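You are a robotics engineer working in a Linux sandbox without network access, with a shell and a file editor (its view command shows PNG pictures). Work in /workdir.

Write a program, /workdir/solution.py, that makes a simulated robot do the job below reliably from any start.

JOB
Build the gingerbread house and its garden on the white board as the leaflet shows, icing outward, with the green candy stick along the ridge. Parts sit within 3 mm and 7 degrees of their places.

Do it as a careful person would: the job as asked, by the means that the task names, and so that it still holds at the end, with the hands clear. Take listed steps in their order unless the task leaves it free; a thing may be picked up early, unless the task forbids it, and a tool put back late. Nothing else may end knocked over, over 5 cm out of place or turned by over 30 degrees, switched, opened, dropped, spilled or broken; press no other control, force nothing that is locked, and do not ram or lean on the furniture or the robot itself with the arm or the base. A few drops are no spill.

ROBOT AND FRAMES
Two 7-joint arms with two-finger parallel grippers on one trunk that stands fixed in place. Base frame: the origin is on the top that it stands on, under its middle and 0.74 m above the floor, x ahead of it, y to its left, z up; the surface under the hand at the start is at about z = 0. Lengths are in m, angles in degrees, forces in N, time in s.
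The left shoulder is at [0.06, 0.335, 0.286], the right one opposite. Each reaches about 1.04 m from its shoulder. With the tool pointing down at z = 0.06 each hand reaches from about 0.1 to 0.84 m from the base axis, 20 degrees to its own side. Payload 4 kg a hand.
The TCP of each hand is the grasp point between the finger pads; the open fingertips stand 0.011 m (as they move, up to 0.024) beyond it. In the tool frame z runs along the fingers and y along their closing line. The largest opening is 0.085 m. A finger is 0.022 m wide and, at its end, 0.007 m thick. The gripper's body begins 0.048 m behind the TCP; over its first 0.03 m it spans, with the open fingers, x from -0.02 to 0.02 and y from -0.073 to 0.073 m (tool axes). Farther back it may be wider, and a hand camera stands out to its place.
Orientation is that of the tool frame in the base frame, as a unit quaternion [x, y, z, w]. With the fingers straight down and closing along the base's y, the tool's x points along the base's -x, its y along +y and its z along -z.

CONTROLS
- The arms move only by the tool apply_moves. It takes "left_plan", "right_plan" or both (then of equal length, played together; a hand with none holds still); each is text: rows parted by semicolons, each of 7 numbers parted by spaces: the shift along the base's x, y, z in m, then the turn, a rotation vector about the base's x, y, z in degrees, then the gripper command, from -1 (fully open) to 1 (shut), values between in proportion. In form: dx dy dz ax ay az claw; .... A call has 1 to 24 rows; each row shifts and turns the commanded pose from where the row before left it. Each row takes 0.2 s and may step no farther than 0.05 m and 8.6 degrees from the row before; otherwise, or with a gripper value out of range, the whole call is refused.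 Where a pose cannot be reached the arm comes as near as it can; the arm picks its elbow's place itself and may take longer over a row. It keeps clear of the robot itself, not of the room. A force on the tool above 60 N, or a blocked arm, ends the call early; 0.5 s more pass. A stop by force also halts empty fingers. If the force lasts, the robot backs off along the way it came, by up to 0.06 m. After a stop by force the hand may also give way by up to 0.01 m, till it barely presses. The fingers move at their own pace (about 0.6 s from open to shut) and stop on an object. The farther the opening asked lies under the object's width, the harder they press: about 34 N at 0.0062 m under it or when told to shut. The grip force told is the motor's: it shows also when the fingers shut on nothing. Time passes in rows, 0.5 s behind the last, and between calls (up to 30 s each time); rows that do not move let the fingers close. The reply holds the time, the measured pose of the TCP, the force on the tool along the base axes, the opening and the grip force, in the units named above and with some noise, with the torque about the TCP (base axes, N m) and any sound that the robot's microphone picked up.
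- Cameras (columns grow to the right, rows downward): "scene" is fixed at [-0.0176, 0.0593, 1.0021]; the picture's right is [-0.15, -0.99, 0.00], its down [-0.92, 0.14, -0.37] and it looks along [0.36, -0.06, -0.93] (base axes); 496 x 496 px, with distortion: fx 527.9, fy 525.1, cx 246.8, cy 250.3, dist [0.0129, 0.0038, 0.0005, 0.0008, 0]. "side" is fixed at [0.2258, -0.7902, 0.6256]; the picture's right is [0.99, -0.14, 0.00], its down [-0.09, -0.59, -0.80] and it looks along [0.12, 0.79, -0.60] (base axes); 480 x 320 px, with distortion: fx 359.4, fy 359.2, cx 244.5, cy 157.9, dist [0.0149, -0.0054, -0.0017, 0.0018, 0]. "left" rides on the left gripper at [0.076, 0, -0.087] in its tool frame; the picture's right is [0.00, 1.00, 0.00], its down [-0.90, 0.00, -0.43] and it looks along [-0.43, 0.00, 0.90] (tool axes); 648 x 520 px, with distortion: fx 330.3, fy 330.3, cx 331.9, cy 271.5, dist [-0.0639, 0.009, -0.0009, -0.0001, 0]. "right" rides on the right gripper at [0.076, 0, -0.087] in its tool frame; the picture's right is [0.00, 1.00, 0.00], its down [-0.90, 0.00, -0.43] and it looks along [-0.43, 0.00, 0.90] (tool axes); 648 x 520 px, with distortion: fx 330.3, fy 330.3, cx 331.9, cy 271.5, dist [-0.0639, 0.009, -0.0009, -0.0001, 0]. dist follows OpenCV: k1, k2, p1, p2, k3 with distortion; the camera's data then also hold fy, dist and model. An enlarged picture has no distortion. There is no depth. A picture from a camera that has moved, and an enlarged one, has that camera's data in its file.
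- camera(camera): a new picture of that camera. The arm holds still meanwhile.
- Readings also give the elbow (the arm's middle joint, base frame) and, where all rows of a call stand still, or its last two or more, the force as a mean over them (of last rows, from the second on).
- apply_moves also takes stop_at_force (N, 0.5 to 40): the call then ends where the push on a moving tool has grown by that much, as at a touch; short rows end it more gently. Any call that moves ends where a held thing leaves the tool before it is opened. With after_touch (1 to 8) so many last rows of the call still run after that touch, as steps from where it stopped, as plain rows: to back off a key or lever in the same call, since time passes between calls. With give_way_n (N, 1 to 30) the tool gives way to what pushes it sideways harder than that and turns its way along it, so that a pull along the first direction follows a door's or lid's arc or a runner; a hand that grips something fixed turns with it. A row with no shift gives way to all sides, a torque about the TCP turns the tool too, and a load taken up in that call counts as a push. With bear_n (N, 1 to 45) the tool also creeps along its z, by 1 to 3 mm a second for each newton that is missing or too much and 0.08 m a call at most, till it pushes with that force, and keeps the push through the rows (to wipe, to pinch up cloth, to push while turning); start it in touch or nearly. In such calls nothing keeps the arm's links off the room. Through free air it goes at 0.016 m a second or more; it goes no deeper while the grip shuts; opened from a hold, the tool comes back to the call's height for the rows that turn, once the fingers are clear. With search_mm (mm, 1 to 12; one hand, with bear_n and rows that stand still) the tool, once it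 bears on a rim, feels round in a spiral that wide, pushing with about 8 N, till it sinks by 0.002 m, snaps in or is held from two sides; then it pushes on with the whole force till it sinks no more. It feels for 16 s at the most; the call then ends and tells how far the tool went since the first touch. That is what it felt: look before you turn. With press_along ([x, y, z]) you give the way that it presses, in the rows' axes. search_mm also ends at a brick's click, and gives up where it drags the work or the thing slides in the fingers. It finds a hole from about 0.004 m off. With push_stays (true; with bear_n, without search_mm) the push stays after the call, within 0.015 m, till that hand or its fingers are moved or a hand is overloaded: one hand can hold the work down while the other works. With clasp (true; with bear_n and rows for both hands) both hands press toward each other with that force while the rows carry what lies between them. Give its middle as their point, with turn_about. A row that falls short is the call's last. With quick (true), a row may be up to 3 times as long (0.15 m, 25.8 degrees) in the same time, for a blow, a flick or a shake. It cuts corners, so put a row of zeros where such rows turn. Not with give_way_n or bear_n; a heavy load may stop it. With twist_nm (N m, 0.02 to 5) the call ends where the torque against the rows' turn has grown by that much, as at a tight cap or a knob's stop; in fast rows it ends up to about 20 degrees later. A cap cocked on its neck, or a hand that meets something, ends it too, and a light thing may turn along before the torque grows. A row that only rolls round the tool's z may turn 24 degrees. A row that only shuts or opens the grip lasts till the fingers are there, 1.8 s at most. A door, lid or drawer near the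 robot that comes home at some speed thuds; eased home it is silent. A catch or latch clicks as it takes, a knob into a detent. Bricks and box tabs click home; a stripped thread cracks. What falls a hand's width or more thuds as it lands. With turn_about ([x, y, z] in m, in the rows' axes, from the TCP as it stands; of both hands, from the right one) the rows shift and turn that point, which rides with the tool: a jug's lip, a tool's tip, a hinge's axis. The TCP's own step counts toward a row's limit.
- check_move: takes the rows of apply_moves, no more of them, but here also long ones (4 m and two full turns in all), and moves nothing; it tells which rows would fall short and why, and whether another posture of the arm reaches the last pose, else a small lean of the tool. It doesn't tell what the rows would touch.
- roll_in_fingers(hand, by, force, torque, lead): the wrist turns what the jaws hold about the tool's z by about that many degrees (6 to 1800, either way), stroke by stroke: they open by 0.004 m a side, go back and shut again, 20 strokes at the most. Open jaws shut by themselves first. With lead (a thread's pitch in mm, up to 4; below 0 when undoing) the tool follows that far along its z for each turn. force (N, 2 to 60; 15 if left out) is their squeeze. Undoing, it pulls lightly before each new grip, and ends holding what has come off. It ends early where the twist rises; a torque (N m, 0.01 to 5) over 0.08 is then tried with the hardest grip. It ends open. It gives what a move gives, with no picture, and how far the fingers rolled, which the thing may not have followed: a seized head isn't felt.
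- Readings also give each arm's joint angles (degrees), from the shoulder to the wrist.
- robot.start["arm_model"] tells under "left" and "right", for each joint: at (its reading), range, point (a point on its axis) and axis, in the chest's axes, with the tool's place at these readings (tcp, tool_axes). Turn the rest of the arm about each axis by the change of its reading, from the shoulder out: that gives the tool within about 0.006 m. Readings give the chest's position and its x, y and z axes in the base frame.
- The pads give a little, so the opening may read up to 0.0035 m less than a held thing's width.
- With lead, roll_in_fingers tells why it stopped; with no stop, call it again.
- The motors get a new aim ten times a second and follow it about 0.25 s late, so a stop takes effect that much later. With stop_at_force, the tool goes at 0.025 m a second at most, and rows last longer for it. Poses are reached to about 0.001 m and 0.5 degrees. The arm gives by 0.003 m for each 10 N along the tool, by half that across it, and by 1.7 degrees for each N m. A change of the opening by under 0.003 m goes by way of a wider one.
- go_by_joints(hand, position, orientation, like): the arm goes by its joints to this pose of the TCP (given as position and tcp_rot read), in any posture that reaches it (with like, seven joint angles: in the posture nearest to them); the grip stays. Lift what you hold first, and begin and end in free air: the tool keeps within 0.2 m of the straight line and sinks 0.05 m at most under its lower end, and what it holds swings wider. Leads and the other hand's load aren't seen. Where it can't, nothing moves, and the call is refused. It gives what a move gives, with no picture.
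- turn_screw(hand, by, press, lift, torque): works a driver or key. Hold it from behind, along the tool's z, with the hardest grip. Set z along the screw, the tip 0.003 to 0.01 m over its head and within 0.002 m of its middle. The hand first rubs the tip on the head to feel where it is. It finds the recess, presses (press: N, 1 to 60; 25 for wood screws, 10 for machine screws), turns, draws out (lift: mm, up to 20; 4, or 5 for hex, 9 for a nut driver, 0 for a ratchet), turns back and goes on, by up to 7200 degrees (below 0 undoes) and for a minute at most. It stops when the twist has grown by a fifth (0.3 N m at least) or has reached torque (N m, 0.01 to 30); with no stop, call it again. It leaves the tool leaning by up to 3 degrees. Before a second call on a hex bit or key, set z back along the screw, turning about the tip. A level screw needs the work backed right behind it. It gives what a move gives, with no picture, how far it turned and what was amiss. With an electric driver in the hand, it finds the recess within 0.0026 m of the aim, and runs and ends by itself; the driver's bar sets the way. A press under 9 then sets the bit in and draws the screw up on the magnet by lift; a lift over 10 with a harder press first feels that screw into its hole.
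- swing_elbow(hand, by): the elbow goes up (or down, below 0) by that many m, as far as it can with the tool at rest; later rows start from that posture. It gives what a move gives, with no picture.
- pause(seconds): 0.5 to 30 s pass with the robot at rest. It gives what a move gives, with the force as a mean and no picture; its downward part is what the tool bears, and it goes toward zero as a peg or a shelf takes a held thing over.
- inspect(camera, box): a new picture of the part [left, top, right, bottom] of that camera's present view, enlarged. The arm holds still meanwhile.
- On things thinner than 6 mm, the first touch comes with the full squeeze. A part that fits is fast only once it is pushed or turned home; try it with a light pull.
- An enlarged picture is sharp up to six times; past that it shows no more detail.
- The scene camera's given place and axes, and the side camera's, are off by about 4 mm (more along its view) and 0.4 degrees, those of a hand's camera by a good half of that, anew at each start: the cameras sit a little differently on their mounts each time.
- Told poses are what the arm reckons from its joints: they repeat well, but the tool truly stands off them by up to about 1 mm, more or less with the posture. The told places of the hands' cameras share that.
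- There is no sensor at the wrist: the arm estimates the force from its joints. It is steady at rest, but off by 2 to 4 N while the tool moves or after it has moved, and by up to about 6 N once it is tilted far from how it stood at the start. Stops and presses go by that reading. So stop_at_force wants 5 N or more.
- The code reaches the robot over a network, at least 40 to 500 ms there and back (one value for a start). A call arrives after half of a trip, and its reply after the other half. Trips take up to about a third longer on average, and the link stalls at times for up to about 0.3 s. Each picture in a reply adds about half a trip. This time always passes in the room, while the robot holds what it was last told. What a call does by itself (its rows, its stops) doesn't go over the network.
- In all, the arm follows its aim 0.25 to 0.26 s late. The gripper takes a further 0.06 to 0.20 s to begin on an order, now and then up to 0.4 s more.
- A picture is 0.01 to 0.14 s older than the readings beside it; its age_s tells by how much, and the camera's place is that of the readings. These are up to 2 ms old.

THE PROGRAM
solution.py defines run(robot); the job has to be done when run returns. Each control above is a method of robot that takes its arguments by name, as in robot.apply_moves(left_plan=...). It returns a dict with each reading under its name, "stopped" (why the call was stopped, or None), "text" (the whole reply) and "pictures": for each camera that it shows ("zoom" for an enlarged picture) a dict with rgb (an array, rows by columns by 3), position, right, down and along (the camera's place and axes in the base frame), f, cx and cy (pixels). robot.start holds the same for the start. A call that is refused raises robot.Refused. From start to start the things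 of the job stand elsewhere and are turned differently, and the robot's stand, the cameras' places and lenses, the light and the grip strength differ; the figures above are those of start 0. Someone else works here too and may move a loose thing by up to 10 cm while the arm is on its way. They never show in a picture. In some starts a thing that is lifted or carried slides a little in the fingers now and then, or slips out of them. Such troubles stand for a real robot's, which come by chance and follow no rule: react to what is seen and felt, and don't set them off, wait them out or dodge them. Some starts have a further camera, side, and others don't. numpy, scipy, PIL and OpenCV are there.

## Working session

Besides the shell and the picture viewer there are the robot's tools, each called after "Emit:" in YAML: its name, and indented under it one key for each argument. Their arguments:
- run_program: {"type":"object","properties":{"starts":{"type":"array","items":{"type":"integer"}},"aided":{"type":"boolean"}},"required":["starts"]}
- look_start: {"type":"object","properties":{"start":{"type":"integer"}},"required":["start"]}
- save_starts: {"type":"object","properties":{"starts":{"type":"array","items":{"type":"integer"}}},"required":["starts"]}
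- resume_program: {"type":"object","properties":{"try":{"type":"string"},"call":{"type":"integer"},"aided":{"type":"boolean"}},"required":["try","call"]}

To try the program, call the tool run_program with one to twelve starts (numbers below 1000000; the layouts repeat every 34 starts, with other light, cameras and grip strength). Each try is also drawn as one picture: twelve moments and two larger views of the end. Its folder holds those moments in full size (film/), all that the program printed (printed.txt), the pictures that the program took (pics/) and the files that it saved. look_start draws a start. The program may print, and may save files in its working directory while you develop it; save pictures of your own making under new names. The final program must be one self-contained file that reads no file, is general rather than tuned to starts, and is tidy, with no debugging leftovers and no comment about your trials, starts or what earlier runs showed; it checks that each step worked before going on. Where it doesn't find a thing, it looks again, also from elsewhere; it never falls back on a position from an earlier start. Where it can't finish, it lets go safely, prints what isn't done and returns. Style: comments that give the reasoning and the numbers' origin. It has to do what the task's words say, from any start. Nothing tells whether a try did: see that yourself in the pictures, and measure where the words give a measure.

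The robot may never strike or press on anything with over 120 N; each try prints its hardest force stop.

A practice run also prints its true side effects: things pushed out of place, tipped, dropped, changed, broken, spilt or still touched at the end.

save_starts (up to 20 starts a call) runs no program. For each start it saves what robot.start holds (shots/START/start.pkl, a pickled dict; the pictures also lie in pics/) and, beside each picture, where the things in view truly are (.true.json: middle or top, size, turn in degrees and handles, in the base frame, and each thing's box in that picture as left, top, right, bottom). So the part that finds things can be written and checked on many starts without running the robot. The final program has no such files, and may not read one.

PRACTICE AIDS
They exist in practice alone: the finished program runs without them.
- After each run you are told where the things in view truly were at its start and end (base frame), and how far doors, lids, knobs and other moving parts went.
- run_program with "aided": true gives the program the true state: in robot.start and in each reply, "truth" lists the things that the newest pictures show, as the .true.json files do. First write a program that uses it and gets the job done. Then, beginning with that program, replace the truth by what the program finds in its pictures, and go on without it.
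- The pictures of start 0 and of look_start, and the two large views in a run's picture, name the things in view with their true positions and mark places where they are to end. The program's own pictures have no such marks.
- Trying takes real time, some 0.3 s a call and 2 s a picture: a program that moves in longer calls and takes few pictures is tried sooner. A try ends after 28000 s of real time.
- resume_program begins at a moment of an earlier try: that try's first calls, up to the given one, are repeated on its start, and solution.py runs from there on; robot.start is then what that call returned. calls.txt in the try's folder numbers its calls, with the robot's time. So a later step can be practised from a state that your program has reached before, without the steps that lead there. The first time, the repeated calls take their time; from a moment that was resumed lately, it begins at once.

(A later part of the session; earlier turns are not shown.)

```bash
cd /workdir && wc -l src/*.py && cat build.sh hooks.py && cat src/a_math.py src/b_shapes.py
```

```text
    91 src/a_math.py
   225 src/b_shapes.py
    82 src/c_kin.py
   244 src/d_vision.py
   111 src/e_room.py
   107 src/f_search.py
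   152 src/g_kit.py
   434 src/h_plan.py
   216 src/i_hands.py
   210 src/j_survey.py
   288 src/k_job.py
  2160 total
#!/bin/bash
cd /workdir
python - "$@" <<'P'
import glob,sys
s='\n\n'.join(open(f).read() for f in sorted(glob.glob('src/*.py')))
if 'final' not in sys.argv: s+=open('hooks.py').read()
open('solution.py','w').write(s); compile(s,'s','exec'); print(len(s.splitlines()),'lines')
P


# ---- development hooks
RESUME, LIMIT, MAXFAIL, AFTER = None, 1500, 7, None
import pickle as _pk, os as _os, time as _time, sys as _sys, types as _types
np.set_printoptions(precision=2, suppress=True, linewidth=200)
_os.makedirs("fits", exist_ok=True); _os.makedirs("state", exist_ok=True)
_fit, _call, _install, _print, _N, _clock = Hands.fit, Hands.call, Job.install, print, [0, 0, 0], [0.0]
class _Abort(BaseException): pass
def print(*a):
    with open("out.txt", "a") as f: _print("%4d %5.0f f%d" % (_N[1], _clock[0], _N[0]), *[str(x).replace("np.float64", "") for x in a], file=f)
    if str(a[0]).startswith(("!!", "not done", "the house", "stopped")): _print("%d" % _N[1], *a)
    if str(a[0]).startswith("!!"):
        _N[2] += 1
        if _N[2] > MAXFAIL: raise _Abort
_m = _types.ModuleType("sol"); _sys.modules["sol"] = _m
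for _c in (Room, Arm, Thing, Shape, View, Chain, Seat):
    _c.__module__ = "sol"; setattr(_m, _c.__name__, _c)
_named = {**{("shape", k): v for k, v in SHAPES.items()}, **{("seat", s.name): s for g in STEPS for s in g}}
_ids = {id(v): k for k, v in _named.items()}
def _dump(obj, path):
    p = _pk.Pickler(open(path, "wb")); p.persistent_id = lambda o: _ids.get(id(o)); p.dump(obj)
def _load(path):
    p = _pk.Unpickler(open(path, "rb")); p.persistent_load = _named.get; return p.load()
View.__getstate__ = lambda v: {**v.__dict__, "rgb": v.rgb.astype(np.uint8)}
View.__setstate__ = lambda v, d: v.__dict__.update(d, rgb=d["rgb"].astype(np.float32))
def _overlay(fit, k, scale=1.5):
    e = fit.edges[k]; im = cv2.resize(e.view.rgb[:, :, ::-1].astype(np.uint8), None, fx=scale, fy=scale, interpolation=cv2.INTER_CUBIC)
    for p, ww, d in zip(e.pixels, fit.matches[k][1], e.distinct):
        c = ((0, 255, 0) if ww > 0.12 else (0, 0, 255)) if d else ((255, 255, 0) if ww > 0.12 else (255, 0, 255))
        cv2.circle(im, tuple(np.round(((p + .5) * scale - .5) * 16).astype(int)), int(8 * scale), c, -1, cv2.LINE_AA, 4)
    return cv2.copyMakeBorder(im, 0, max(780 - im.shape[0], 0), 0, 0, 0)[:780]
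def _fit2(self, views, loose, widths, *a, **k):
    keep = views[0].arm is not None or views[0].f > 700
    if keep:
        _N[0] += 1
        _dump((self.room, views, loose, widths, a, k), "fits/%03d.pkl" % _N[0])
    fit = _fit(self, views, loose, widths, *a, **k)
    if keep:
        cv2.imwrite("fits/%03d.jpg" % _N[0], np.hstack([_overlay(fit, j) for j in range(len(views))]))
    return fit
def _call2(self, control, **a):
    robot = self.robot
    class Spy:
        def __getattr__(_, name):
            def f(**k):
                _N[1] += 1
                r = getattr(robot, name)(**k); _clock[0] = r.get("clock", _clock[0])
                with open("log.txt", "a") as o: o.write("%d %s %s\n -> %s\n" % (_N[1], name, str(k)[:300], r.get("text")))
                if name == "go_by_joints" or "sound" in r.get("text", ""): print("   *", name, [l for l in r["text"].splitlines() if "sound" in l], r.get("stopped"))
                return r
            return f
    if _clock[0] > LIMIT: raise _Abort
    self.robot = Spy()
    try: return _call(self, control, **a)
    finally: self.robot = robot
def _save(self):
    _dump((self.room, self.scene, self.scene_error, _N[:2]), "state/%03d.pkl" % _N[1])
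def _install2(self, *a):
    _save(self); return _install(self, *a)
_look_over = Survey.look_over
def _look_over2(self):
    _save(self); return _look_over(self)
Hands.fit, Hands.call, Job.install, Survey.look_over = _fit2, _call2, _install2, _look_over2
_run = run
def run(robot):
    t0 = _time.time()
    if RESUME:
        def init(self, robot):
            self.robot = robot; self.room, self.scene, self.scene_error, _N[:2] = _load(RESUME)
        Job.__init__, Job.survey = init, AFTER or (lambda self: None)
    try:
        _run(robot)
    except _Abort:
        _print("ABORT")
    except Exception:
        import traceback
        print(traceback.format_exc()); _print("CRASH", traceback.format_exc()[-300:])
    print("real", round(_time.time() - t0), "cpu", round(_time.process_time()))
import itertools

import cv2
import numpy as np
from scipy.ndimage import gaussian_filter1d
from scipy.sparse.csgraph import dijkstra
from scipy.spatial.transform import Rotation

HANDS = ("left", "right")


class Failed(Exception):
    """A step did not work; the text says why."""


class NoWay(Failed):
    """The planning found no way to do a step; nothing was moved."""


# ---------------------------------------------------------------- poses (4 x 4, mm and degrees)

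def vec(*values):
    return np.array(values, float)


def unit(v):
    return v / np.maximum(np.linalg.norm(v, axis=-1, keepdims=True), 1e-12)


def pose(rotation, position):
    T = np.eye(4)
    T[:3, :3], T[:3, 3] = rotation, position
    return T


def shift(x=0.0, y=0.0, z=0.0):
    return pose(np.eye(3), (x, y, z))


def turn(x=0.0, y=0.0, z=0.0):
    """The turn by this rotation vector."""
    return pose(cv2.Rodrigues(np.radians(vec(x, y, z)))[0], (0, 0, 0))


def flat(x, y, yaw, z=0.0):
    return shift(x, y, z) @ turn(z=yaw)


def small(six):
    return shift(*six[:3]) @ turn(*six[3:])


def inv(T):
    return pose(T[:3, :3].T, -T[:3, :3].T @ T[:3, 3])


def apply(T, points):
    return points @ T[:3, :3].T + T[:3, 3]


def step(a, b):
    """Shift and rotation vector from pose a to pose b, in the axes that both are given in."""
    return np.r_[b[:3, 3] - a[:3, 3], Rotation.from_matrix(b[:3, :3] @ a[:3, :3].T).as_rotvec(degrees=True)]


def moved(T, six):
    """The pose T after such a step."""
    return pose(turn(*six[3:])[:3, :3] @ T[:3, :3], T[:3, 3] + six[:3])


def apart(a, b):
    """Distance and angle between two poses."""
    d = step(a, b)
    return np.linalg.norm(d[:3]), np.linalg.norm(d[3:])


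def near(a, b, distance, angle):
    return bool(np.all(np.less(apart(a, b), (distance, angle))))


def yaw_of(T):
    return np.degrees(np.arctan2(T[1, 0], T[0, 0]))


def turns_about(axis, angles):
    """One rotation matrix for each angle (radians) about the same unit axis."""
    K = np.cross(np.eye(3), axis)
    return np.eye(3) + np.sin(angles)[:, None, None] * K + (1 - np.cos(angles))[:, None, None] * (K @ K)


DOWN = turn(y=180)  # fingers straight down, closing along y, the camera on the side of -x
# ---------------------------------------------------------------- the kit
# All sizes were measured in close pictures of the parts. A plate's frame has x along it, z up from the
# line that it rests on, and its iced face looking along -y.

COLOURS = {"table": [(88, 112, 86)], "board": [(195, 190, 180)], "wood": [(170, 128, 72)], "ginger": [(130, 76, 38)],
           "white": [(195, 195, 190)], "yellow": [(205, 160, 25)], "paper": [(190, 178, 155)],
           "red": [(145, 28, 28)], "dark": [(40, 40, 40)], "pad": [(100, 98, 98)],
           "red candy": [(175, 135, 130), (135, 40, 35), (195, 180, 170)], "green candy": [(195, 195, 190), (45, 110, 55)],
           "room": [(60, 50, 45), (190, 190, 190), (70, 80, 120)]}
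MATERIALS = list(COLOURS)
PLATE = 3.3  # half of a plate's thickness


class Shape:
    """Flat faces for drawing, with their edges for fitting, and boxes for keeping clear of it."""

    def __init__(self):
        self.faces, self.boxes, self.marks = [], [], []

    def prism(self, loops, half, material, T=np.eye(4)):
        """An outline in x and z (anticlockwise; holes after it, clockwise), this thick along y."""
        near, far = ([apply(T, np.insert(np.array(loop, float), 1, y, 1)) for loop in loops] for y in (-half, half))
        self.faces += [(near, material), ([loop[::-1] for loop in far], material)]
        for a, b in zip(near, far):
            self.faces += [([np.array([a[k], a[k - 1], b[k - 1], b[k]])], material) for k in range(len(a))]
        return self

    def block(self, low, high, material, T=np.eye(4)):
        loop = [(low[0], low[2]), (high[0], low[2]), (high[0], high[2]), (low[0], high[2])]
        return self.prism([loop], (high[1] - low[1]) / 2, material, T @ shift(y=(high[1] + low[1]) / 2))

    def tube(self, path, radii, material, T=np.eye(4), sides=14):
        """A round body along a path in x and z."""
        path = np.insert(np.array(path, float), 1, 0, 1)
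        across = np.cross(vec(0, 1, 0), unit(np.gradient(path, axis=0)))
        angles = np.linspace(0, 2 * np.pi, sides, endpoint=False)[:, None]
        rings = [apply(T, p + r * (np.cos(angles) * u + np.sin(angles) * vec(0, 1, 0)))
                 for p, u, r in zip(path, across, np.broadcast_to(radii, len(path)))]
        return self.loft(rings, material)

    def loft(self, rings, material):
        """A skin over a row of rings, which run anticlockwise as seen from the last one."""
        self.faces += [([rings[0][::-1]], material), ([rings[-1]], material)]
        for a, b in zip(rings, rings[1:]):
            self.faces += [([np.array([a[k - 1], a[k], b[k], b[k - 1]])], material) for k in range(len(a))]
        return self

    def box(self, low, high, T=np.eye(4)):
        self.boxes.append((T @ shift(*np.add(low, high) / 2), np.subtract(high, low) / 2))
        return self

    def slabs(self, *spans):
        """Boxes of a plate's thickness, each given as half width, bottom and top."""
        for half, bottom, top in spans:
            self.box((-half, -PLATE, bottom), (half, PLATE, top))
        return self

    def thinned(self, factor):
        shape = Shape()
        shape.faces = [([loop * (1, factor, 1) for loop in loops], material) for loops, material in self.faces]
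        shape.boxes = self.boxes
        return shape.finish()

    def finish(self):
        self.normals = np.array([unit(np.cross(f[0], np.roll(f[0], -1, 0)).sum(0)) for f, _ in self.faces])
        self.offsets = np.array([n @ f[0][0] for n, (f, _) in zip(self.normals, self.faces)])
        self.materials = np.array([MATERIALS.index(m) for _, m in self.faces])
        found = {}
        for i, (loops, _) in enumerate(self.faces):
            for loop in loops:
                for a, b in zip(loop, np.roll(loop, -1, 0)):
                    found.setdefault(frozenset((tuple(a.round(3)), tuple(b.round(3)))), []).append((a, b, i))
        pairs = [e for e in found.values() if len(e) == 2]
        self.edges = np.array([e[0][:2] for e in pairs])
        self.edge_faces = np.array([(e[0][2], e[1][2]) for e in pairs])
        self.sharp = (self.normals[self.edge_faces[:, 0]] * self.normals[self.edge_faces[:, 1]]).sum(1) < 0.6
        self.corners = np.unique(self.edges.reshape(-1, 3), axis=0)
        self.middle = (self.corners.min(0) + self.corners.max(0)) / 2
        self.radius = np.linalg.norm(self.corners - self.middle, axis=1).max()
        return self


def mirrored(half):
    """The whole outline from its right half, given from the bottom up."""
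    left = [(-x, z) for x, z in half[::-1] if x > 0]
    return list(half) + left


def arc(x, z, radius, start, end, count):
    angles = np.radians(np.linspace(start, end, count))
    return list(zip(x + radius * np.cos(angles), z + radius * np.sin(angles)))


def rounded(x, z, radius, middle=0.0):
    """A rectangle of these half sizes with round corners."""
    return mirrored(arc(x - radius, middle - z + radius, radius, -90, 0, 4)
                    + arc(x - radius, middle + z - radius, radius, 0, 90, 4))


def tab(half):
    return [(half - 1.5, -10), (half, -8), (half, 0)]


APEX = 105.5  # the gables' peak over the board; their slopes fall at 45 degrees
SLOPE = shift(z=APEX) @ turn(y=45)  # x down the right-hand slope, z out of it


def gable(doorway):
    lug = apply(SLOPE, vec((61, 0, 0), (61, 0, 7.5), (59.5, 0, 10), (48.5, 0, 10), (47, 0, 7.5), (47, 0, 0)))
    half = [(35, 0), (36.2, 2.5), (36.2, 29.5), (43.8, 29.5), (43.8, 2.5), (45, 0), (56, 0), (56, APEX - 56)]
    half = doorway + half + [(x, z) for x, _, z in lug] + [(0, APEX)]
    shape = Shape().prism([mirrored(half)], PLATE, "ginger").slabs((56, 0, APEX - 56))
    shape.box((0, -PLATE, -66), (66, PLATE, 0), SLOPE)
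    for side in (np.eye(4), turn(z=180)):
        shape.box((60, -PLATE, -30), (79, PLATE, 0), side @ SLOPE).box((47, -PLATE, 0), (61, PLATE, 10), side @ SLOPE)
    return shape.finish()


def kit():
    boughs = [(31, 0), (31, 4), (19, 24.2), (24.7, 24.2), (14, 45), (18.7, 45)]
    wall = tab(25) + [(60, 0), (60, 59), (50, 59), (48.8, 56.5), (48.8, 29.5), (41.2, 29.5), (41.2, 56.5), (40, 59)]
    fence = tab(18) + [(28, 0), (28, 26), (21, 34), (14, 26), (7, 34), (0, 26)]
    tabbed = tab(15) + boughs + [(9.6, 62), (5, 62), (3.8, 59.5), (3.8, 31)]
    pointed = [(3.8, 31), (3.8, 2.5), (5, 0)] + boughs + [(0, 80)]
    lug_holes = [[(x - 4.2, 29), (x - 4.2, 44.4), (x + 4.2, 44.4), (x + 4.2, 29)] for x in (-45, 45)]
    hook = [(11 - x, z) for x, z in arc(0, 65.5, 11, 0, 185, 9)] + [(21.7, 62), (21.5, 60)]
    ball = np.radians(np.linspace(11, 172, 11))
    return {
        "wall": Shape().prism([mirrored(wall)], PLATE, "ginger").slabs((60, 0, 59), (25, -10, 0)).finish(),
        "door gable": gable(arc(0, 28, 13, 84, 0, 6) + [(13, 0)]),
        "window gable": gable([]),
        "roof": Shape().prism([rounded(68, 45, 3, 45)] + lug_holes, PLATE, "ginger").slabs((68, 0, 90)).finish(),
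        "door": Shape().prism([mirrored(tab(11) + [(16, 0)] + arc(0, 30, 16, 0, 82, 6))], PLATE, "ginger")
                       .prism([mirrored([(13.1, 2)] + arc(0, 30, 13.1, 0, 82, 6))], 0.1, "red", shift(y=-PLATE - 0.1))
                       .slabs((16, 0, 38), (11, -10, 46)).finish(),
        "fence": Shape().prism([mirrored(fence)], PLATE, "ginger").slabs((28, 0, 34), (18, -10, 0)).finish(),
        "tabbed tree": Shape().prism([mirrored(tabbed)], PLATE, "ginger")
                              .slabs((15, -10, 0), (31, 0, 14), (25, 14, 34), (19, 34, 53), (14, 53, 62)).finish(),
        "pointed tree": Shape().prism([mirrored(pointed)], PLATE, "ginger")
                               .slabs((31, 0, 14), (25, 14, 34), (19, 34, 53), (14, 53, 66), (7, 66, 80)).finish(),
        # The round parts stand on their origin. A cane's hook points along x.
        "cane": Shape().tube([(0, 0), (0, 63.5)] + hook, [4, 4] + [4.2] * 10 + [3.2], "red candy")
                       .box((-4, -4, 0), (4, 4, 70)).box((-4, -4, 59), (26.2, 4, 81)).finish(),
        "stick": Shape().tube([(0, 0), (0, 130)], 5.5, "green candy").box((-5.5, -5.5, 0), (5.5, 5.5, 130)).finish(),
        "lollipop": Shape().tube([(0, 0), (0, 54.3)], 2.5, "white")
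                           .tube([(0, z) for z in 67 - 13 * np.cos(ball)], 13 * np.sin(ball), "yellow")
                           .box((-2.5, -2.5, 0), (2.5, 2.5, 55)).box((-12, -12, 55), (12, 12, 79)).finish(),
    }


# The openings in the board and the racks. Slots: middle, yaw and half length. Holes: middle and radius.
SLOTS = {"board": [(-65, 25, 90, 25.6), (15, 25, 90, 25.6), (85, 35, 0, 15.6), (-25, -30, 0, 11.6),
                   (-79, -82, 0, 18.6), (29, -82, 0, 18.6)],
         "large rack": [(0, 46 * k - 115, 0, half) for k, half in enumerate((25.6, 25.6, 56.6, 56.6, 68.6, 68.6))],
         "small rack": [(-30, 46 * k - 115, 0, half) for k, half in enumerate((11.6, 18.6, 18.6, 15.6, 31.6))]}
HOLES = {"board": [(-55, -58, 4.4), (5, -58, 4.4), (95, -60, 3)], "large rack": [],
         "small rack": [(45, -110, 3), (45, -50, 4.4), (45, 10, 4.4), (45, 70, 6)]}
REST_HEIGHT = {"board": 20, "large rack": 22, "small rack": 22, "leaflet": 0}


def slab(kind, half_x, half_y, radius, fillet, material):
    """The board or a rack, with its corners and edges rounded; its origin is the middle of its top."""
    height = REST_HEIGHT[kind]
    profile = arc(-fillet, fillet - height, fillet, -90, 0, 4) + arc(-fillet, -fillet, fillet, 0, 90, 4)
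    shape = Shape().loft([np.insert(rounded(half_x + out, half_y + out, radius + out), 2, z, 1) for out, z in profile], material)
    # The openings look dark from the foot of their 1.2 mm chamfer on.
    shape.marks = [apply(flat(x, y, yaw, -1.2), vec((-1, -1, 0), (1, -1, 0), (1, 1, 0), (-1, 1, 0)) * (half, 3.8, 0))
                   for x, y, yaw, half in SLOTS[kind]]
    shape.marks += [np.insert(np.array(arc(x, y, r, 0, 330, 12)), 2, -1.2, 1) for x, y, r in HOLES[kind]]
    return shape.box((-half_x, -half_y, -height), (half_x, half_y, 0)).finish()


SHAPES = kit()
SHAPES["board"] = slab("board", 130, 100, 5, 2, "board")
SHAPES["large rack"] = slab("large rack", 80, 135, 4, 1, "wood")
SHAPES["small rack"] = slab("small rack", 75, 135, 4, 1, "wood")
# The leaflet is A3 and leans back by 30 degrees on a stand; its origin is the middle of its lower edge.
SHAPES["leaflet"] = (Shape().block((-210, 0, 0), (210, 4, 297), "paper", turn(x=-30))
                     .box((-210, 0, 0), (210, 6, 297), turn(x=-30)).box((-210, 140, 0), (210, 200, 240))
                     .box((-210, 70, 0), (210, 140, 120)).finish())

# Where the kit's parts stand in the racks: in a row 46 mm apart, on their shoulders or 11 mm deep.
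RACK_PLACES = {
    "large rack": [("wall", shift(0, -115)), ("wall", shift(0, -69)),
                   ("door gable", shift(0, -23, -11)), ("window gable", shift(0, 23, -11)),
                   ("roof", shift(0, 69, -11)), ("roof", shift(0, 115, -11))],
    "small rack": [("door", shift(-30, -115)), ("fence", shift(-30, -69)), ("fence", shift(-30, -23)),
                   ("tabbed tree", shift(-30, 23)), ("pointed tree", shift(-30, 69, -11)),
                   ("cane", flat(45, -50, 90, -18) @ turn(y=2.5)), ("cane", flat(45, 10, 90, -18) @ turn(y=2.5)),
                   ("stick", shift(45, 70, -18))],
}


def finger_tip(width):
    """How far the fingertips stand beyond the TCP: each finger swings on a link 57.1 mm long."""
    return np.sqrt(57.1 ** 2 - (width / 2 - 5) ** 2) - 32.5


def finger_links(width):
    """The inner and the outer link of the finger on the +y side: a frame with z along it, length and half width."""
    inner, tip = width / 2, finger_tip(width)
    elbow = (np.interp(width, (0, 25, 85), (55, 58, 61)), np.interp(width, (0, 25, 85), (-60, -66, -85)))
    for a, b, half in (((inner + 8.2, tip - 43), (13.2, -75), 19), ((inner + 25, tip - 49), elbow, 7.5)):
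        y, z = np.subtract(b, a)
        yield shift(0, *a) @ turn(x=np.degrees(np.arctan2(-y, z))), np.hypot(y, z), half


def finger_pads(width):
    shape, tip = Shape(), finger_tip(width)
    outline = mirrored([(11, tip - 37.5)] + arc(6, tip - 5, 5, 0, 90, 4))
    for side in (1, -1):
        shape.prism([outline], 0.5, "dark", shift(y=side * (width / 2 + 0.5)))
        shape.prism([outline], 2.8, "pad", shift(y=side * (width / 2 + 3.81)))
    return shape.finish()


def finger_bodies(width):
    """What else of the gripper its own camera sees; drawn a little large, since it only hides things."""
    shape, inner, tip = Shape(), width / 2, finger_tip(width)
    for side in (np.eye(4), turn(z=180)):
        shape.block((-8, inner + 6.5, tip - 45), (8, inner + 14, tip - 6), "dark", side)
        shape.block((-8, inner + 6.5, tip - 56), (8, inner + 31, tip - 38), "dark", side)
        for frame, length, half in finger_links(width):
            shape.block((-half, -7, -6), (half, 7, length + 6), "dark", side @ frame)
    return shape.block((-14, -25, -70), (14, 25, -45), "dark").finish()
```

```bash
cd /workdir && cat src/c_kin.py src/d_vision.py
```

```text
# ---------------------------------------------------------------- the arms' kinematics

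class Chain:
    """One arm, from robot.start["arm_model"]. Every method works on a whole batch."""

    def __init__(self, model, chest):
        self.limits = np.array(model["range"], float)
        points = apply(chest, 1000 * np.array(model["point"]))
        axes = unit(np.array(model["axis"]) @ chest[:3, :3].T)
        tool = chest @ pose(Rotation.from_matrix(np.array(model["tool_axes"]).T).as_matrix(),
                            1000 * np.array(model["tcp"]))
        # Turn each joint back to zero, where the arm points straight up.
        for j, angle in enumerate(model["at"]):
            back = shift(*points[j]) @ turn(*(-angle * axes[j])) @ shift(*-points[j])
            points[j + 1:], axes[j + 1:] = apply(back, points[j + 1:]), axes[j + 1:] @ back[:3, :3].T
            tool = back @ tool
        self.points, self.axes, self.tool = points, axes, tool
        self.signs = np.sign(axes[:, 1] + axes[:, 2])
        self.shoulder = points[1]
        self.upper, self.fore = points[3, 2] - points[1, 2], points[5, 2] - points[3, 2]
        self.hand = tool[2, 3] - points[5, 2]

    def forward(self, q):
        """Tool poses, and each joint's point and axis, for the postures q."""
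        q = np.radians(np.atleast_2d(q))
        R, t = np.tile(np.eye(3), (len(q), 1, 1)), np.zeros((len(q), 3))
        points, axes = np.empty((len(q), 7, 3)), np.empty((len(q), 7, 3))
        for j in range(7):
            points[:, j], axes[:, j] = R @ self.points[j] + t, R @ self.axes[j]
            R = R @ turns_about(self.axes[j], q[:, j])
            t = points[:, j] - R @ self.points[j]
        T = np.tile(np.eye(4), (len(q), 1, 1))
        T[:, :3, :3], T[:, :3, 3] = R @ self.tool[:3, :3], R @ self.tool[:3, 3] + t
        return T, points, axes

    def refine(self, q, goals, rounds=4):
        """The postures nearest to q that reach the goals, and whether they do."""
        q = np.array(q, float)
        for k in range(rounds + 1):
            T, points, axes = self.forward(q)
            spin = np.cross(T[:, :3, :3], goals[:, :3, :3], axis=1).sum(2) / 2
            error = np.c_[(goals[:, :3, 3] - T[:, :3, 3]) / self.hand, spin]
            if k < rounds:
                J = np.concatenate([np.cross(axes, T[:, None, :3, 3] - points) / self.hand, axes], 2)
                gain = np.linalg.solve(J.transpose(0, 2, 1) @ J + 1e-3 * np.eye(6), error[..., None])
                q += np.degrees(J @ gain)[..., 0]
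        return q, np.abs(error).max(1) < 0.005

    def slack(self, q):
        """Degrees left to the nearest joint limit."""
        return np.minimum(q - self.limits[:, 0], self.limits[:, 1] - q).min(-1)

    def postures(self, goals, swivels=(0, 25, -25, 50, -50, 75, -75)):
        """All postures that roughly reach the goals, with the number of the goal that each belongs to.

        The closed form for a ball-jointed shoulder and wrist gives them for each swivel of the elbow
        (0 is straight up); refine then takes care of the real arm's small offsets.
        """
        index = np.repeat(np.arange(len(goals)), len(swivels))
        swivel = np.radians(np.tile(swivels, len(goals)))[:, None]
        line = goals[index, :3, 3] - self.hand * goals[index, :3, 2] - self.shoulder
        reach, along = np.linalg.norm(line, axis=1, keepdims=True), unit(line)
        up = unit(vec(0, 0, 1) - along * along[:, 2:])
        out = up * np.cos(swivel) + np.cross(along, up) * np.sin(swivel)
        cos = np.clip((self.upper ** 2 + reach ** 2 - self.fore ** 2) / (2 * self.upper * reach), -1, 1)
        upper = along * cos + out * np.sqrt(1 - cos ** 2)
        hinge = np.cross(out, along)
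        bend = np.arccos(np.clip((unit(line - self.upper * upper) * upper).sum(1), -1, 1))
        shoulder = np.stack([np.cross(hinge, upper), hinge, upper], 2)
        forearm = shoulder @ turns_about(vec(0, 1, 0), bend)
        wrist = forearm.transpose(0, 2, 1) @ goals[index, :3, :3] @ self.tool[:3, :3].T

        def zyz(R, side):
            return np.c_[np.arctan2(side * R[:, 1, 2], side * R[:, 0, 2]),
                         side * np.arccos(np.clip(R[:, 2, 2], -1, 1)),
                         np.arctan2(side * R[:, 2, 1], -side * R[:, 2, 0])]

        sides = list(itertools.product((1, -1), repeat=2))
        q = np.degrees(np.vstack([np.c_[zyz(shoulder, a), bend, zyz(wrist, b)] for a, b in sides])) * self.signs
        index = np.tile(index, len(sides))
        keep = (self.slack(q) > 2) & np.tile(cos[:, 0] < 0.995, len(sides))
        return q[keep], index[keep]
# ---------------------------------------------------------------- pictures, and fitting shapes to them

class View:
    """A picture without distortion, and the pose of the camera that took it."""

    def __init__(self, picture, source):
        """source is a fixed camera's name, or an arm; then tool and width tell how its gripper stood."""
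        self.source, self.arm = source, None if isinstance(source, str) else source
        self.tool = self.width = None
        self.f, self.centre = picture["f"], vec(picture["cx"], picture["cy"])
        rgb = np.ascontiguousarray(picture["rgb"])
        if picture.get("dist") is not None:
            ideal = np.array([(self.f, 0, picture["cx"]), (0, self.f, picture["cy"]), (0, 0, 1)])
            real = ideal.copy()
            real[1, 1] = picture.get("fy", self.f)
            rgb = cv2.undistort(rgb, real, np.array(picture["dist"], float), None, ideal)
        self.rgb = rgb.astype(np.float32)
        self.size = vec(*rgb.shape[1::-1])
        axes = np.array([picture["right"], picture["down"], picture["along"]]).T
        self.T = pose(Rotation.from_matrix(axes).as_matrix(), 1000 * np.array(picture["position"]))

    def pixels(self, seen):
        """Pixels of points that are given in the camera's frame."""
        return self.centre + self.f * seen[..., :2] / np.maximum(seen[..., 2:], 1e-3)

    def project(self, points):
        return self.pixels(apply(inv(self.T), points))

    def inside(self, pixels, margin=0):
        return ((pixels >= margin) & (pixels <= self.size - 1 - margin)).all(-1)

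    def rays(self, pixels):
        pixels = np.asarray(pixels, float)
        return np.concatenate([(pixels - self.centre) / self.f, np.ones_like(pixels[..., :1])], -1) @ self.T[:3, :3].T

    def on_level(self, pixels, z):
        rays = self.rays(pixels)
        return self.T[:3, 3] + rays * (z - self.T[2, 3]) / np.minimum(rays[..., 2:], -1e-3)

    def colours(self, pixels):
        maps = np.asarray(pixels, np.float32)
        return cv2.remap(self.rgb, maps[..., 0], maps[..., 1], cv2.INTER_LINEAR, borderMode=cv2.BORDER_REPLICATE)


def clipped(loop, near=15.0):
    """The part of a loop that lies before the camera."""
    if loop[:, 2].min() >= near:
        return loop
    kept = []
    for a, b in zip(loop, np.roll(loop, -1, 0)):
        if a[2] >= near:
            kept.append(a)
        if (a[2] >= near) != (b[2] >= near):
            kept.append(a + (b - a) * (near - a[2]) / (b[2] - a[2]))
    return np.array(kept).reshape(-1, 3)


def render(view, bodies):
    """For each pixel: one over the depth, the number of the body (-1: the table) and its material.

    bodies are pairs of a shape and its pose in the camera's frame.
    """
    width, height = view.size.astype(int)
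    nearness = np.zeros((height, width), np.float32)
    which, material = np.full((height, width), -1, np.int16), np.zeros((height, width), np.int8)
    us = ((np.arange(width) - view.centre[0]) / view.f).astype(np.float32)
    vs = ((np.arange(height) - view.centre[1]) / view.f).astype(np.float32)
    for number, (shape, T) in enumerate(bodies):
        normals = shape.normals @ T[:3, :3].T
        offsets = shape.offsets + normals @ T[:3, 3]
        for i in np.flatnonzero(offsets < -1e-3):
            loops = [np.clip(view.pixels(c), -2e4, 2e4) for c in (clipped(apply(T, p)) for p in shape.faces[i][0])
                     if len(c)]
            if not loops:
                continue
            x0, y0 = np.maximum(np.floor(loops[0].min(0)), 0).astype(int)
            x1, y1 = np.minimum(np.ceil(loops[0].max(0)) + 1, view.size).astype(int)
            if x1 <= x0 or y1 <= y0:
                continue
            mask = np.zeros((y1 - y0, x1 - x0), np.uint8)
            cv2.fillPoly(mask, [np.round((p - (x0, y0)) * 16).astype(np.int32) for p in loops], 1, shift=4)
            a, b, c = normals[i] / offsets[i]
            depths = np.maximum(apply(T, shape.faces[i][0][0])[:, 2], 15)
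            near = np.clip(a * us[x0:x1] + b * vs[y0:y1, None] + c, 1 / depths.max(), 1 / depths.min())
            area = np.s_[y0:y1, x0:x1]
            front = (mask > 0) & (near > nearness[area])
            nearness[area][front], which[area][front], material[area][front] = near[front], number, shape.materials[i]
    return nearness, which, material


# Differences of log colour don't depend on exposure or colour cast. Brightness counts least, since
# shadows change it as much as materials do.
FEATURES = vec((1, -1, 0), (0, 0.6, -0.6), (0.12, 0.17, 0.06))
SIGNATURES = np.log(np.array([(3 * colours)[:3] for colours in COLOURS.values()]) + 8.0) @ FEATURES.T


class Edges:
    """Points on the visible edges of some bodies, and the colour steps found near each in a picture."""

    def __init__(self, view, bodies, tracked, reach):
        self.view = view
        nearness, which, material = render(view, bodies)
        parts = [(np.full(len(p[0]), k), *p) for k in tracked for p in [self.outline(view, *bodies[k])]]
        body, points, ways, marks = (np.concatenate(column) for column in zip(*parts))
        poses = np.array([T for _, T in bodies])[body]
        seen = np.einsum("nij,nj->ni", poses[:, :3, :3], points) + poses[:, :3, 3]
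        pixels = view.pixels(seen)
        along = unit(view.pixels(seen + 0.1 * np.einsum("nij,nj->ni", poses[:, :3, :3], ways)) - pixels)
        normals = np.c_[-along[:, 1], along[:, 0]]
        keep = view.inside(pixels, 5) & (seen[:, 2] > 20)
        body, points, marks, seen, pixels, normals = (a[keep] for a in (body, points, marks, seen, pixels, normals))

        # What the drawing shows on the two sides tells whether an edge is visible, and how it should look.
        sides = [tuple(np.round(pixels + s * normals).astype(int).T[::-1]) for s in (-2.5, 2.5)]
        slack = 3 + 8 * seen[:, 2] / view.f
        hidden = [(nearness[s] > 1 / np.maximum(seen[:, 2] - np.where(which[s] == body, 3 * slack, slack), 1))
                  for s in sides]
        own = [which[s] == body for s in sides]
        ground = view.on_level(pixels, 0)
        beyond = (np.abs(ground - (300, 0, 0)) > (430, 700, 1)).any(1)  # past the table's edges, any colour may show
        before, after = (np.where(beyond & (which[s] < 0), MATERIALS.index("room"), material[s]) for s in sides)
        keep = ~hidden[0] & ~hidden[1] & np.where(marks, own[0] & own[1], own[0] | own[1])
        self.body, self.points, self.normals = body[keep], points[keep], normals[keep]
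        self.pixels, self.scale = pixels[keep], seen[keep, 2] / view.f
        # An opening is darker than what surrounds it, in the same hue.
        contrast = (SIGNATURES[after][:, None] - SIGNATURES[before][:, :, None]).reshape(-1, 9, 3)
        self.contrast = np.where(marks[:, None, None], (0, 0, 0.25), contrast)[keep]
        self.distinct = (np.linalg.norm(self.contrast, axis=2).max(1) > 0.05) & (marks | (before != after))[keep]
        self.search(reach)

    @staticmethod
    def outline(view, shape, T):
        """Points every 5 pixels on creases, silhouettes and marks, with the edges' directions."""
        eye = inv(T)[:3, 3]
        facing = (shape.normals @ eye > shape.offsets)[shape.edge_faces]
        edges = shape.edges[(facing[:, 0] != facing[:, 1]) | (facing[:, 0] & shape.sharp)]
        count = len(edges)
        edges = np.concatenate([edges] + [np.stack([m, np.roll(m, -1, 0)], 1) for m in shape.marks])
        ends = np.clip(view.pixels(apply(T, edges)), -2000, 2600)
        lengths = np.linalg.norm(ends[:, 1] - ends[:, 0], axis=1)
        counts = np.where(lengths > 1.5, np.ceil(lengths / 5), 0).astype(int)
        edge = np.repeat(np.arange(len(edges)), counts)
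        part = (np.arange(len(edge)) - np.repeat(np.cumsum(counts) - counts, counts) + 0.5) / counts[edge]
        ways = edges[edge, 1] - edges[edge, 0]
        return edges[edge, 0] + part[:, None] * ways, unit(ways), edge >= count

    def search(self, reach):
        """The peaks of the expected colour step along each normal: their offsets (pixels) and merits."""
        self.offsets = self.merits = np.zeros((len(self.pixels), 1))
        if not len(self.pixels):
            return
        span = int(np.clip(reach / np.median(self.scale), 3, 70)) + 4
        steps = np.arange(-span, span + 1.0)
        line = self.pixels[:, None] + steps[:, None] * self.normals[:, None]
        along = np.c_[self.normals[:, 1], -self.normals[:, 0]][:, None]
        profile = sum(self.view.colours(line + s * along) for s in (-1.2, 0, 1.2)) / 3
        slope = gaussian_filter1d(profile, 1.0, 1, order=1) / (gaussian_filter1d(profile, 3.0, 1) + 8) @ FEATURES.T
        answer = np.where(self.distinct[:, None], (slope @ unit(self.contrast).transpose(0, 2, 1)).max(2),
                          np.abs(slope[..., 2]))
        a, b, c = answer[:, :-2], answer[:, 1:-1], answer[:, 2:]
        peak = (b > a) & (b >= c) & (b > 0.006)
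        self.offsets = steps[1:-1] + np.where(peak, 0.5 * (c - a) / np.maximum(2 * b - a - c, 1e-9), 0)
        self.merits = np.where(peak, b ** 2 / (b ** 2 + 0.02 ** 2) * np.sqrt(np.abs(b) / b.max(1, keepdims=True)
                                                                             .clip(1e-6)), 0)

    def shifts(self, bodies):
        """How far (pixels) each point lies along its normal when the bodies have these poses."""
        poses = np.array([T for _, T in bodies])[self.body]
        seen = np.einsum("nij,nj->ni", poses[:, :3, :3], self.points) + poses[:, :3, 3]
        return ((self.view.pixels(seen) - self.pixels) * self.normals).sum(1)

    def match(self, shifts, width):
        """The likeliest peak for each point: its distance (mm) and its weight (0 to 1)."""
        misses = (self.offsets - shifts[:, None]) * self.scale[:, None]
        weights = self.merits * np.exp(-0.5 * (misses / np.hypot(width, 0.8 * self.scale)[:, None]) ** 2)
        best = np.arange(len(shifts)), weights.argmax(1)
        return misses[best], weights[best]

    def votes(self, shifts, width):
        """Much the same weights, summed up for many sets of shifts (mm) at once."""
        places = np.arange(-60, 61) * width / 2
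        misses = self.offsets * self.scale[:, None]
        table = np.zeros((len(misses), len(places)))
        point, peak = np.nonzero(self.merits)
        np.maximum.at(table, point, self.merits[point, peak, None]
                      * np.exp(-0.5 * ((misses[point, peak, None] - places) / width) ** 2))
        table *= (self.scale * np.where(self.distinct, 1, 0.3))[:, None]
        return table[np.arange(len(table)), np.clip(np.round(2 * shifts / width).astype(int) + 60, 0, 120)].sum(1)


class Fit:
    """Finds the numbers x for which drawn edges lie on the edges in the pictures.

    scene(x, k) gives the bodies in the frame of view k's camera; the first `tracked` of them are fitted,
    the others only hide things or lie behind them. sigma is how far each number is expected to be from 0.
    Each of the widths (mm) is one round, from coarse to fine. A round wider than 5 mm begins with a random
    search, so that it isn't caught by a wrong edge on the way.
    """

    def __init__(self, views, scene, tracked, sigma, widths):
        sigma = np.array(sigma, float)
        self.x = np.zeros(len(sigma))
        for width in widths:
            self.edges = [Edges(v, scene(self.x, k), range(tracked), 2.5 * width) for k, v in enumerate(views)]

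            def shifts(x):
                return [e.shifts(scene(x, k)) for k, e in enumerate(self.edges)]

            def in_mm(values):
                return np.concatenate([v * e.scale for v, e in zip(values, self.edges)])

            here = in_mm(shifts(self.x))
            J = np.array([(in_mm(shifts(self.x + 0.05 * d)) - here) / 0.05 for d in np.eye(len(sigma))]).T
            if width > 5:
                self.x, width = self.x + self.scatter(J, sigma), 2
            # Neighbouring points err together: 10 mm of edge count as one measurement of 0.25 mm.
            trust = np.concatenate([np.where(e.distinct, 1, 0.5) * 5 * e.scale / 10 / (0.25 ** 2 + (0.3 * e.scale) ** 2)
                                    for e in self.edges])
            for narrow in np.linspace(1, 0.5, 6):
                matches = [e.match(s, width * narrow) for e, s in zip(self.edges, shifts(self.x))]
                misses, weights = (np.concatenate(column) for column in zip(*matches))
                W = J.T * (weights * trust)
                self.information = W @ J + np.diag(sigma ** -2.0)
                self.x = self.x + np.linalg.solve(self.information, W @ misses - self.x / sigma ** 2)
        self.matches = [e.match(s, 0.5) for e, s in zip(self.edges, shifts(self.x))]

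    def scatter(self, J, sigma):
        """The step with the most votes; each round of tries is drawn round the best ones of the round before."""
        random, best = np.random.default_rng(0), np.zeros((1, len(sigma)))
        ends = np.cumsum([len(e.scale) for e in self.edges])[:-1]
        for spread, width in ((1.2, 2.0), (0.4, 1.5), (0.15, 1.0), (0.07, 1.0)):
            noise = random.normal(size=(1500, len(sigma))) * random.random((1500, 1)) ** 0.3
            tries = np.vstack([best, best[random.integers(len(best), size=1500)] + spread * sigma * noise])
            votes = sum(e.votes(s, width) for e, s in zip(self.edges, np.split(tries @ J.T, ends, 1)))
            best = tries[np.argsort(-votes * np.exp(-0.01 * ((tries / sigma) ** 2).sum(1)))[:25]]
        return best[0]

    def support(self, body=None):
        """The share of a body's distinct edges that the pictures confirm, and their length (mm)."""
        found = length = 0.0
        for edges, (_, weights) in zip(self.edges, self.matches):
            lengths = 5 * edges.scale * edges.distinct * (body is None or edges.body == body)
            found, length = found + lengths @ (weights > 0.12), length + lengths.sum()
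        return found / max(length, 1e-6), length
```

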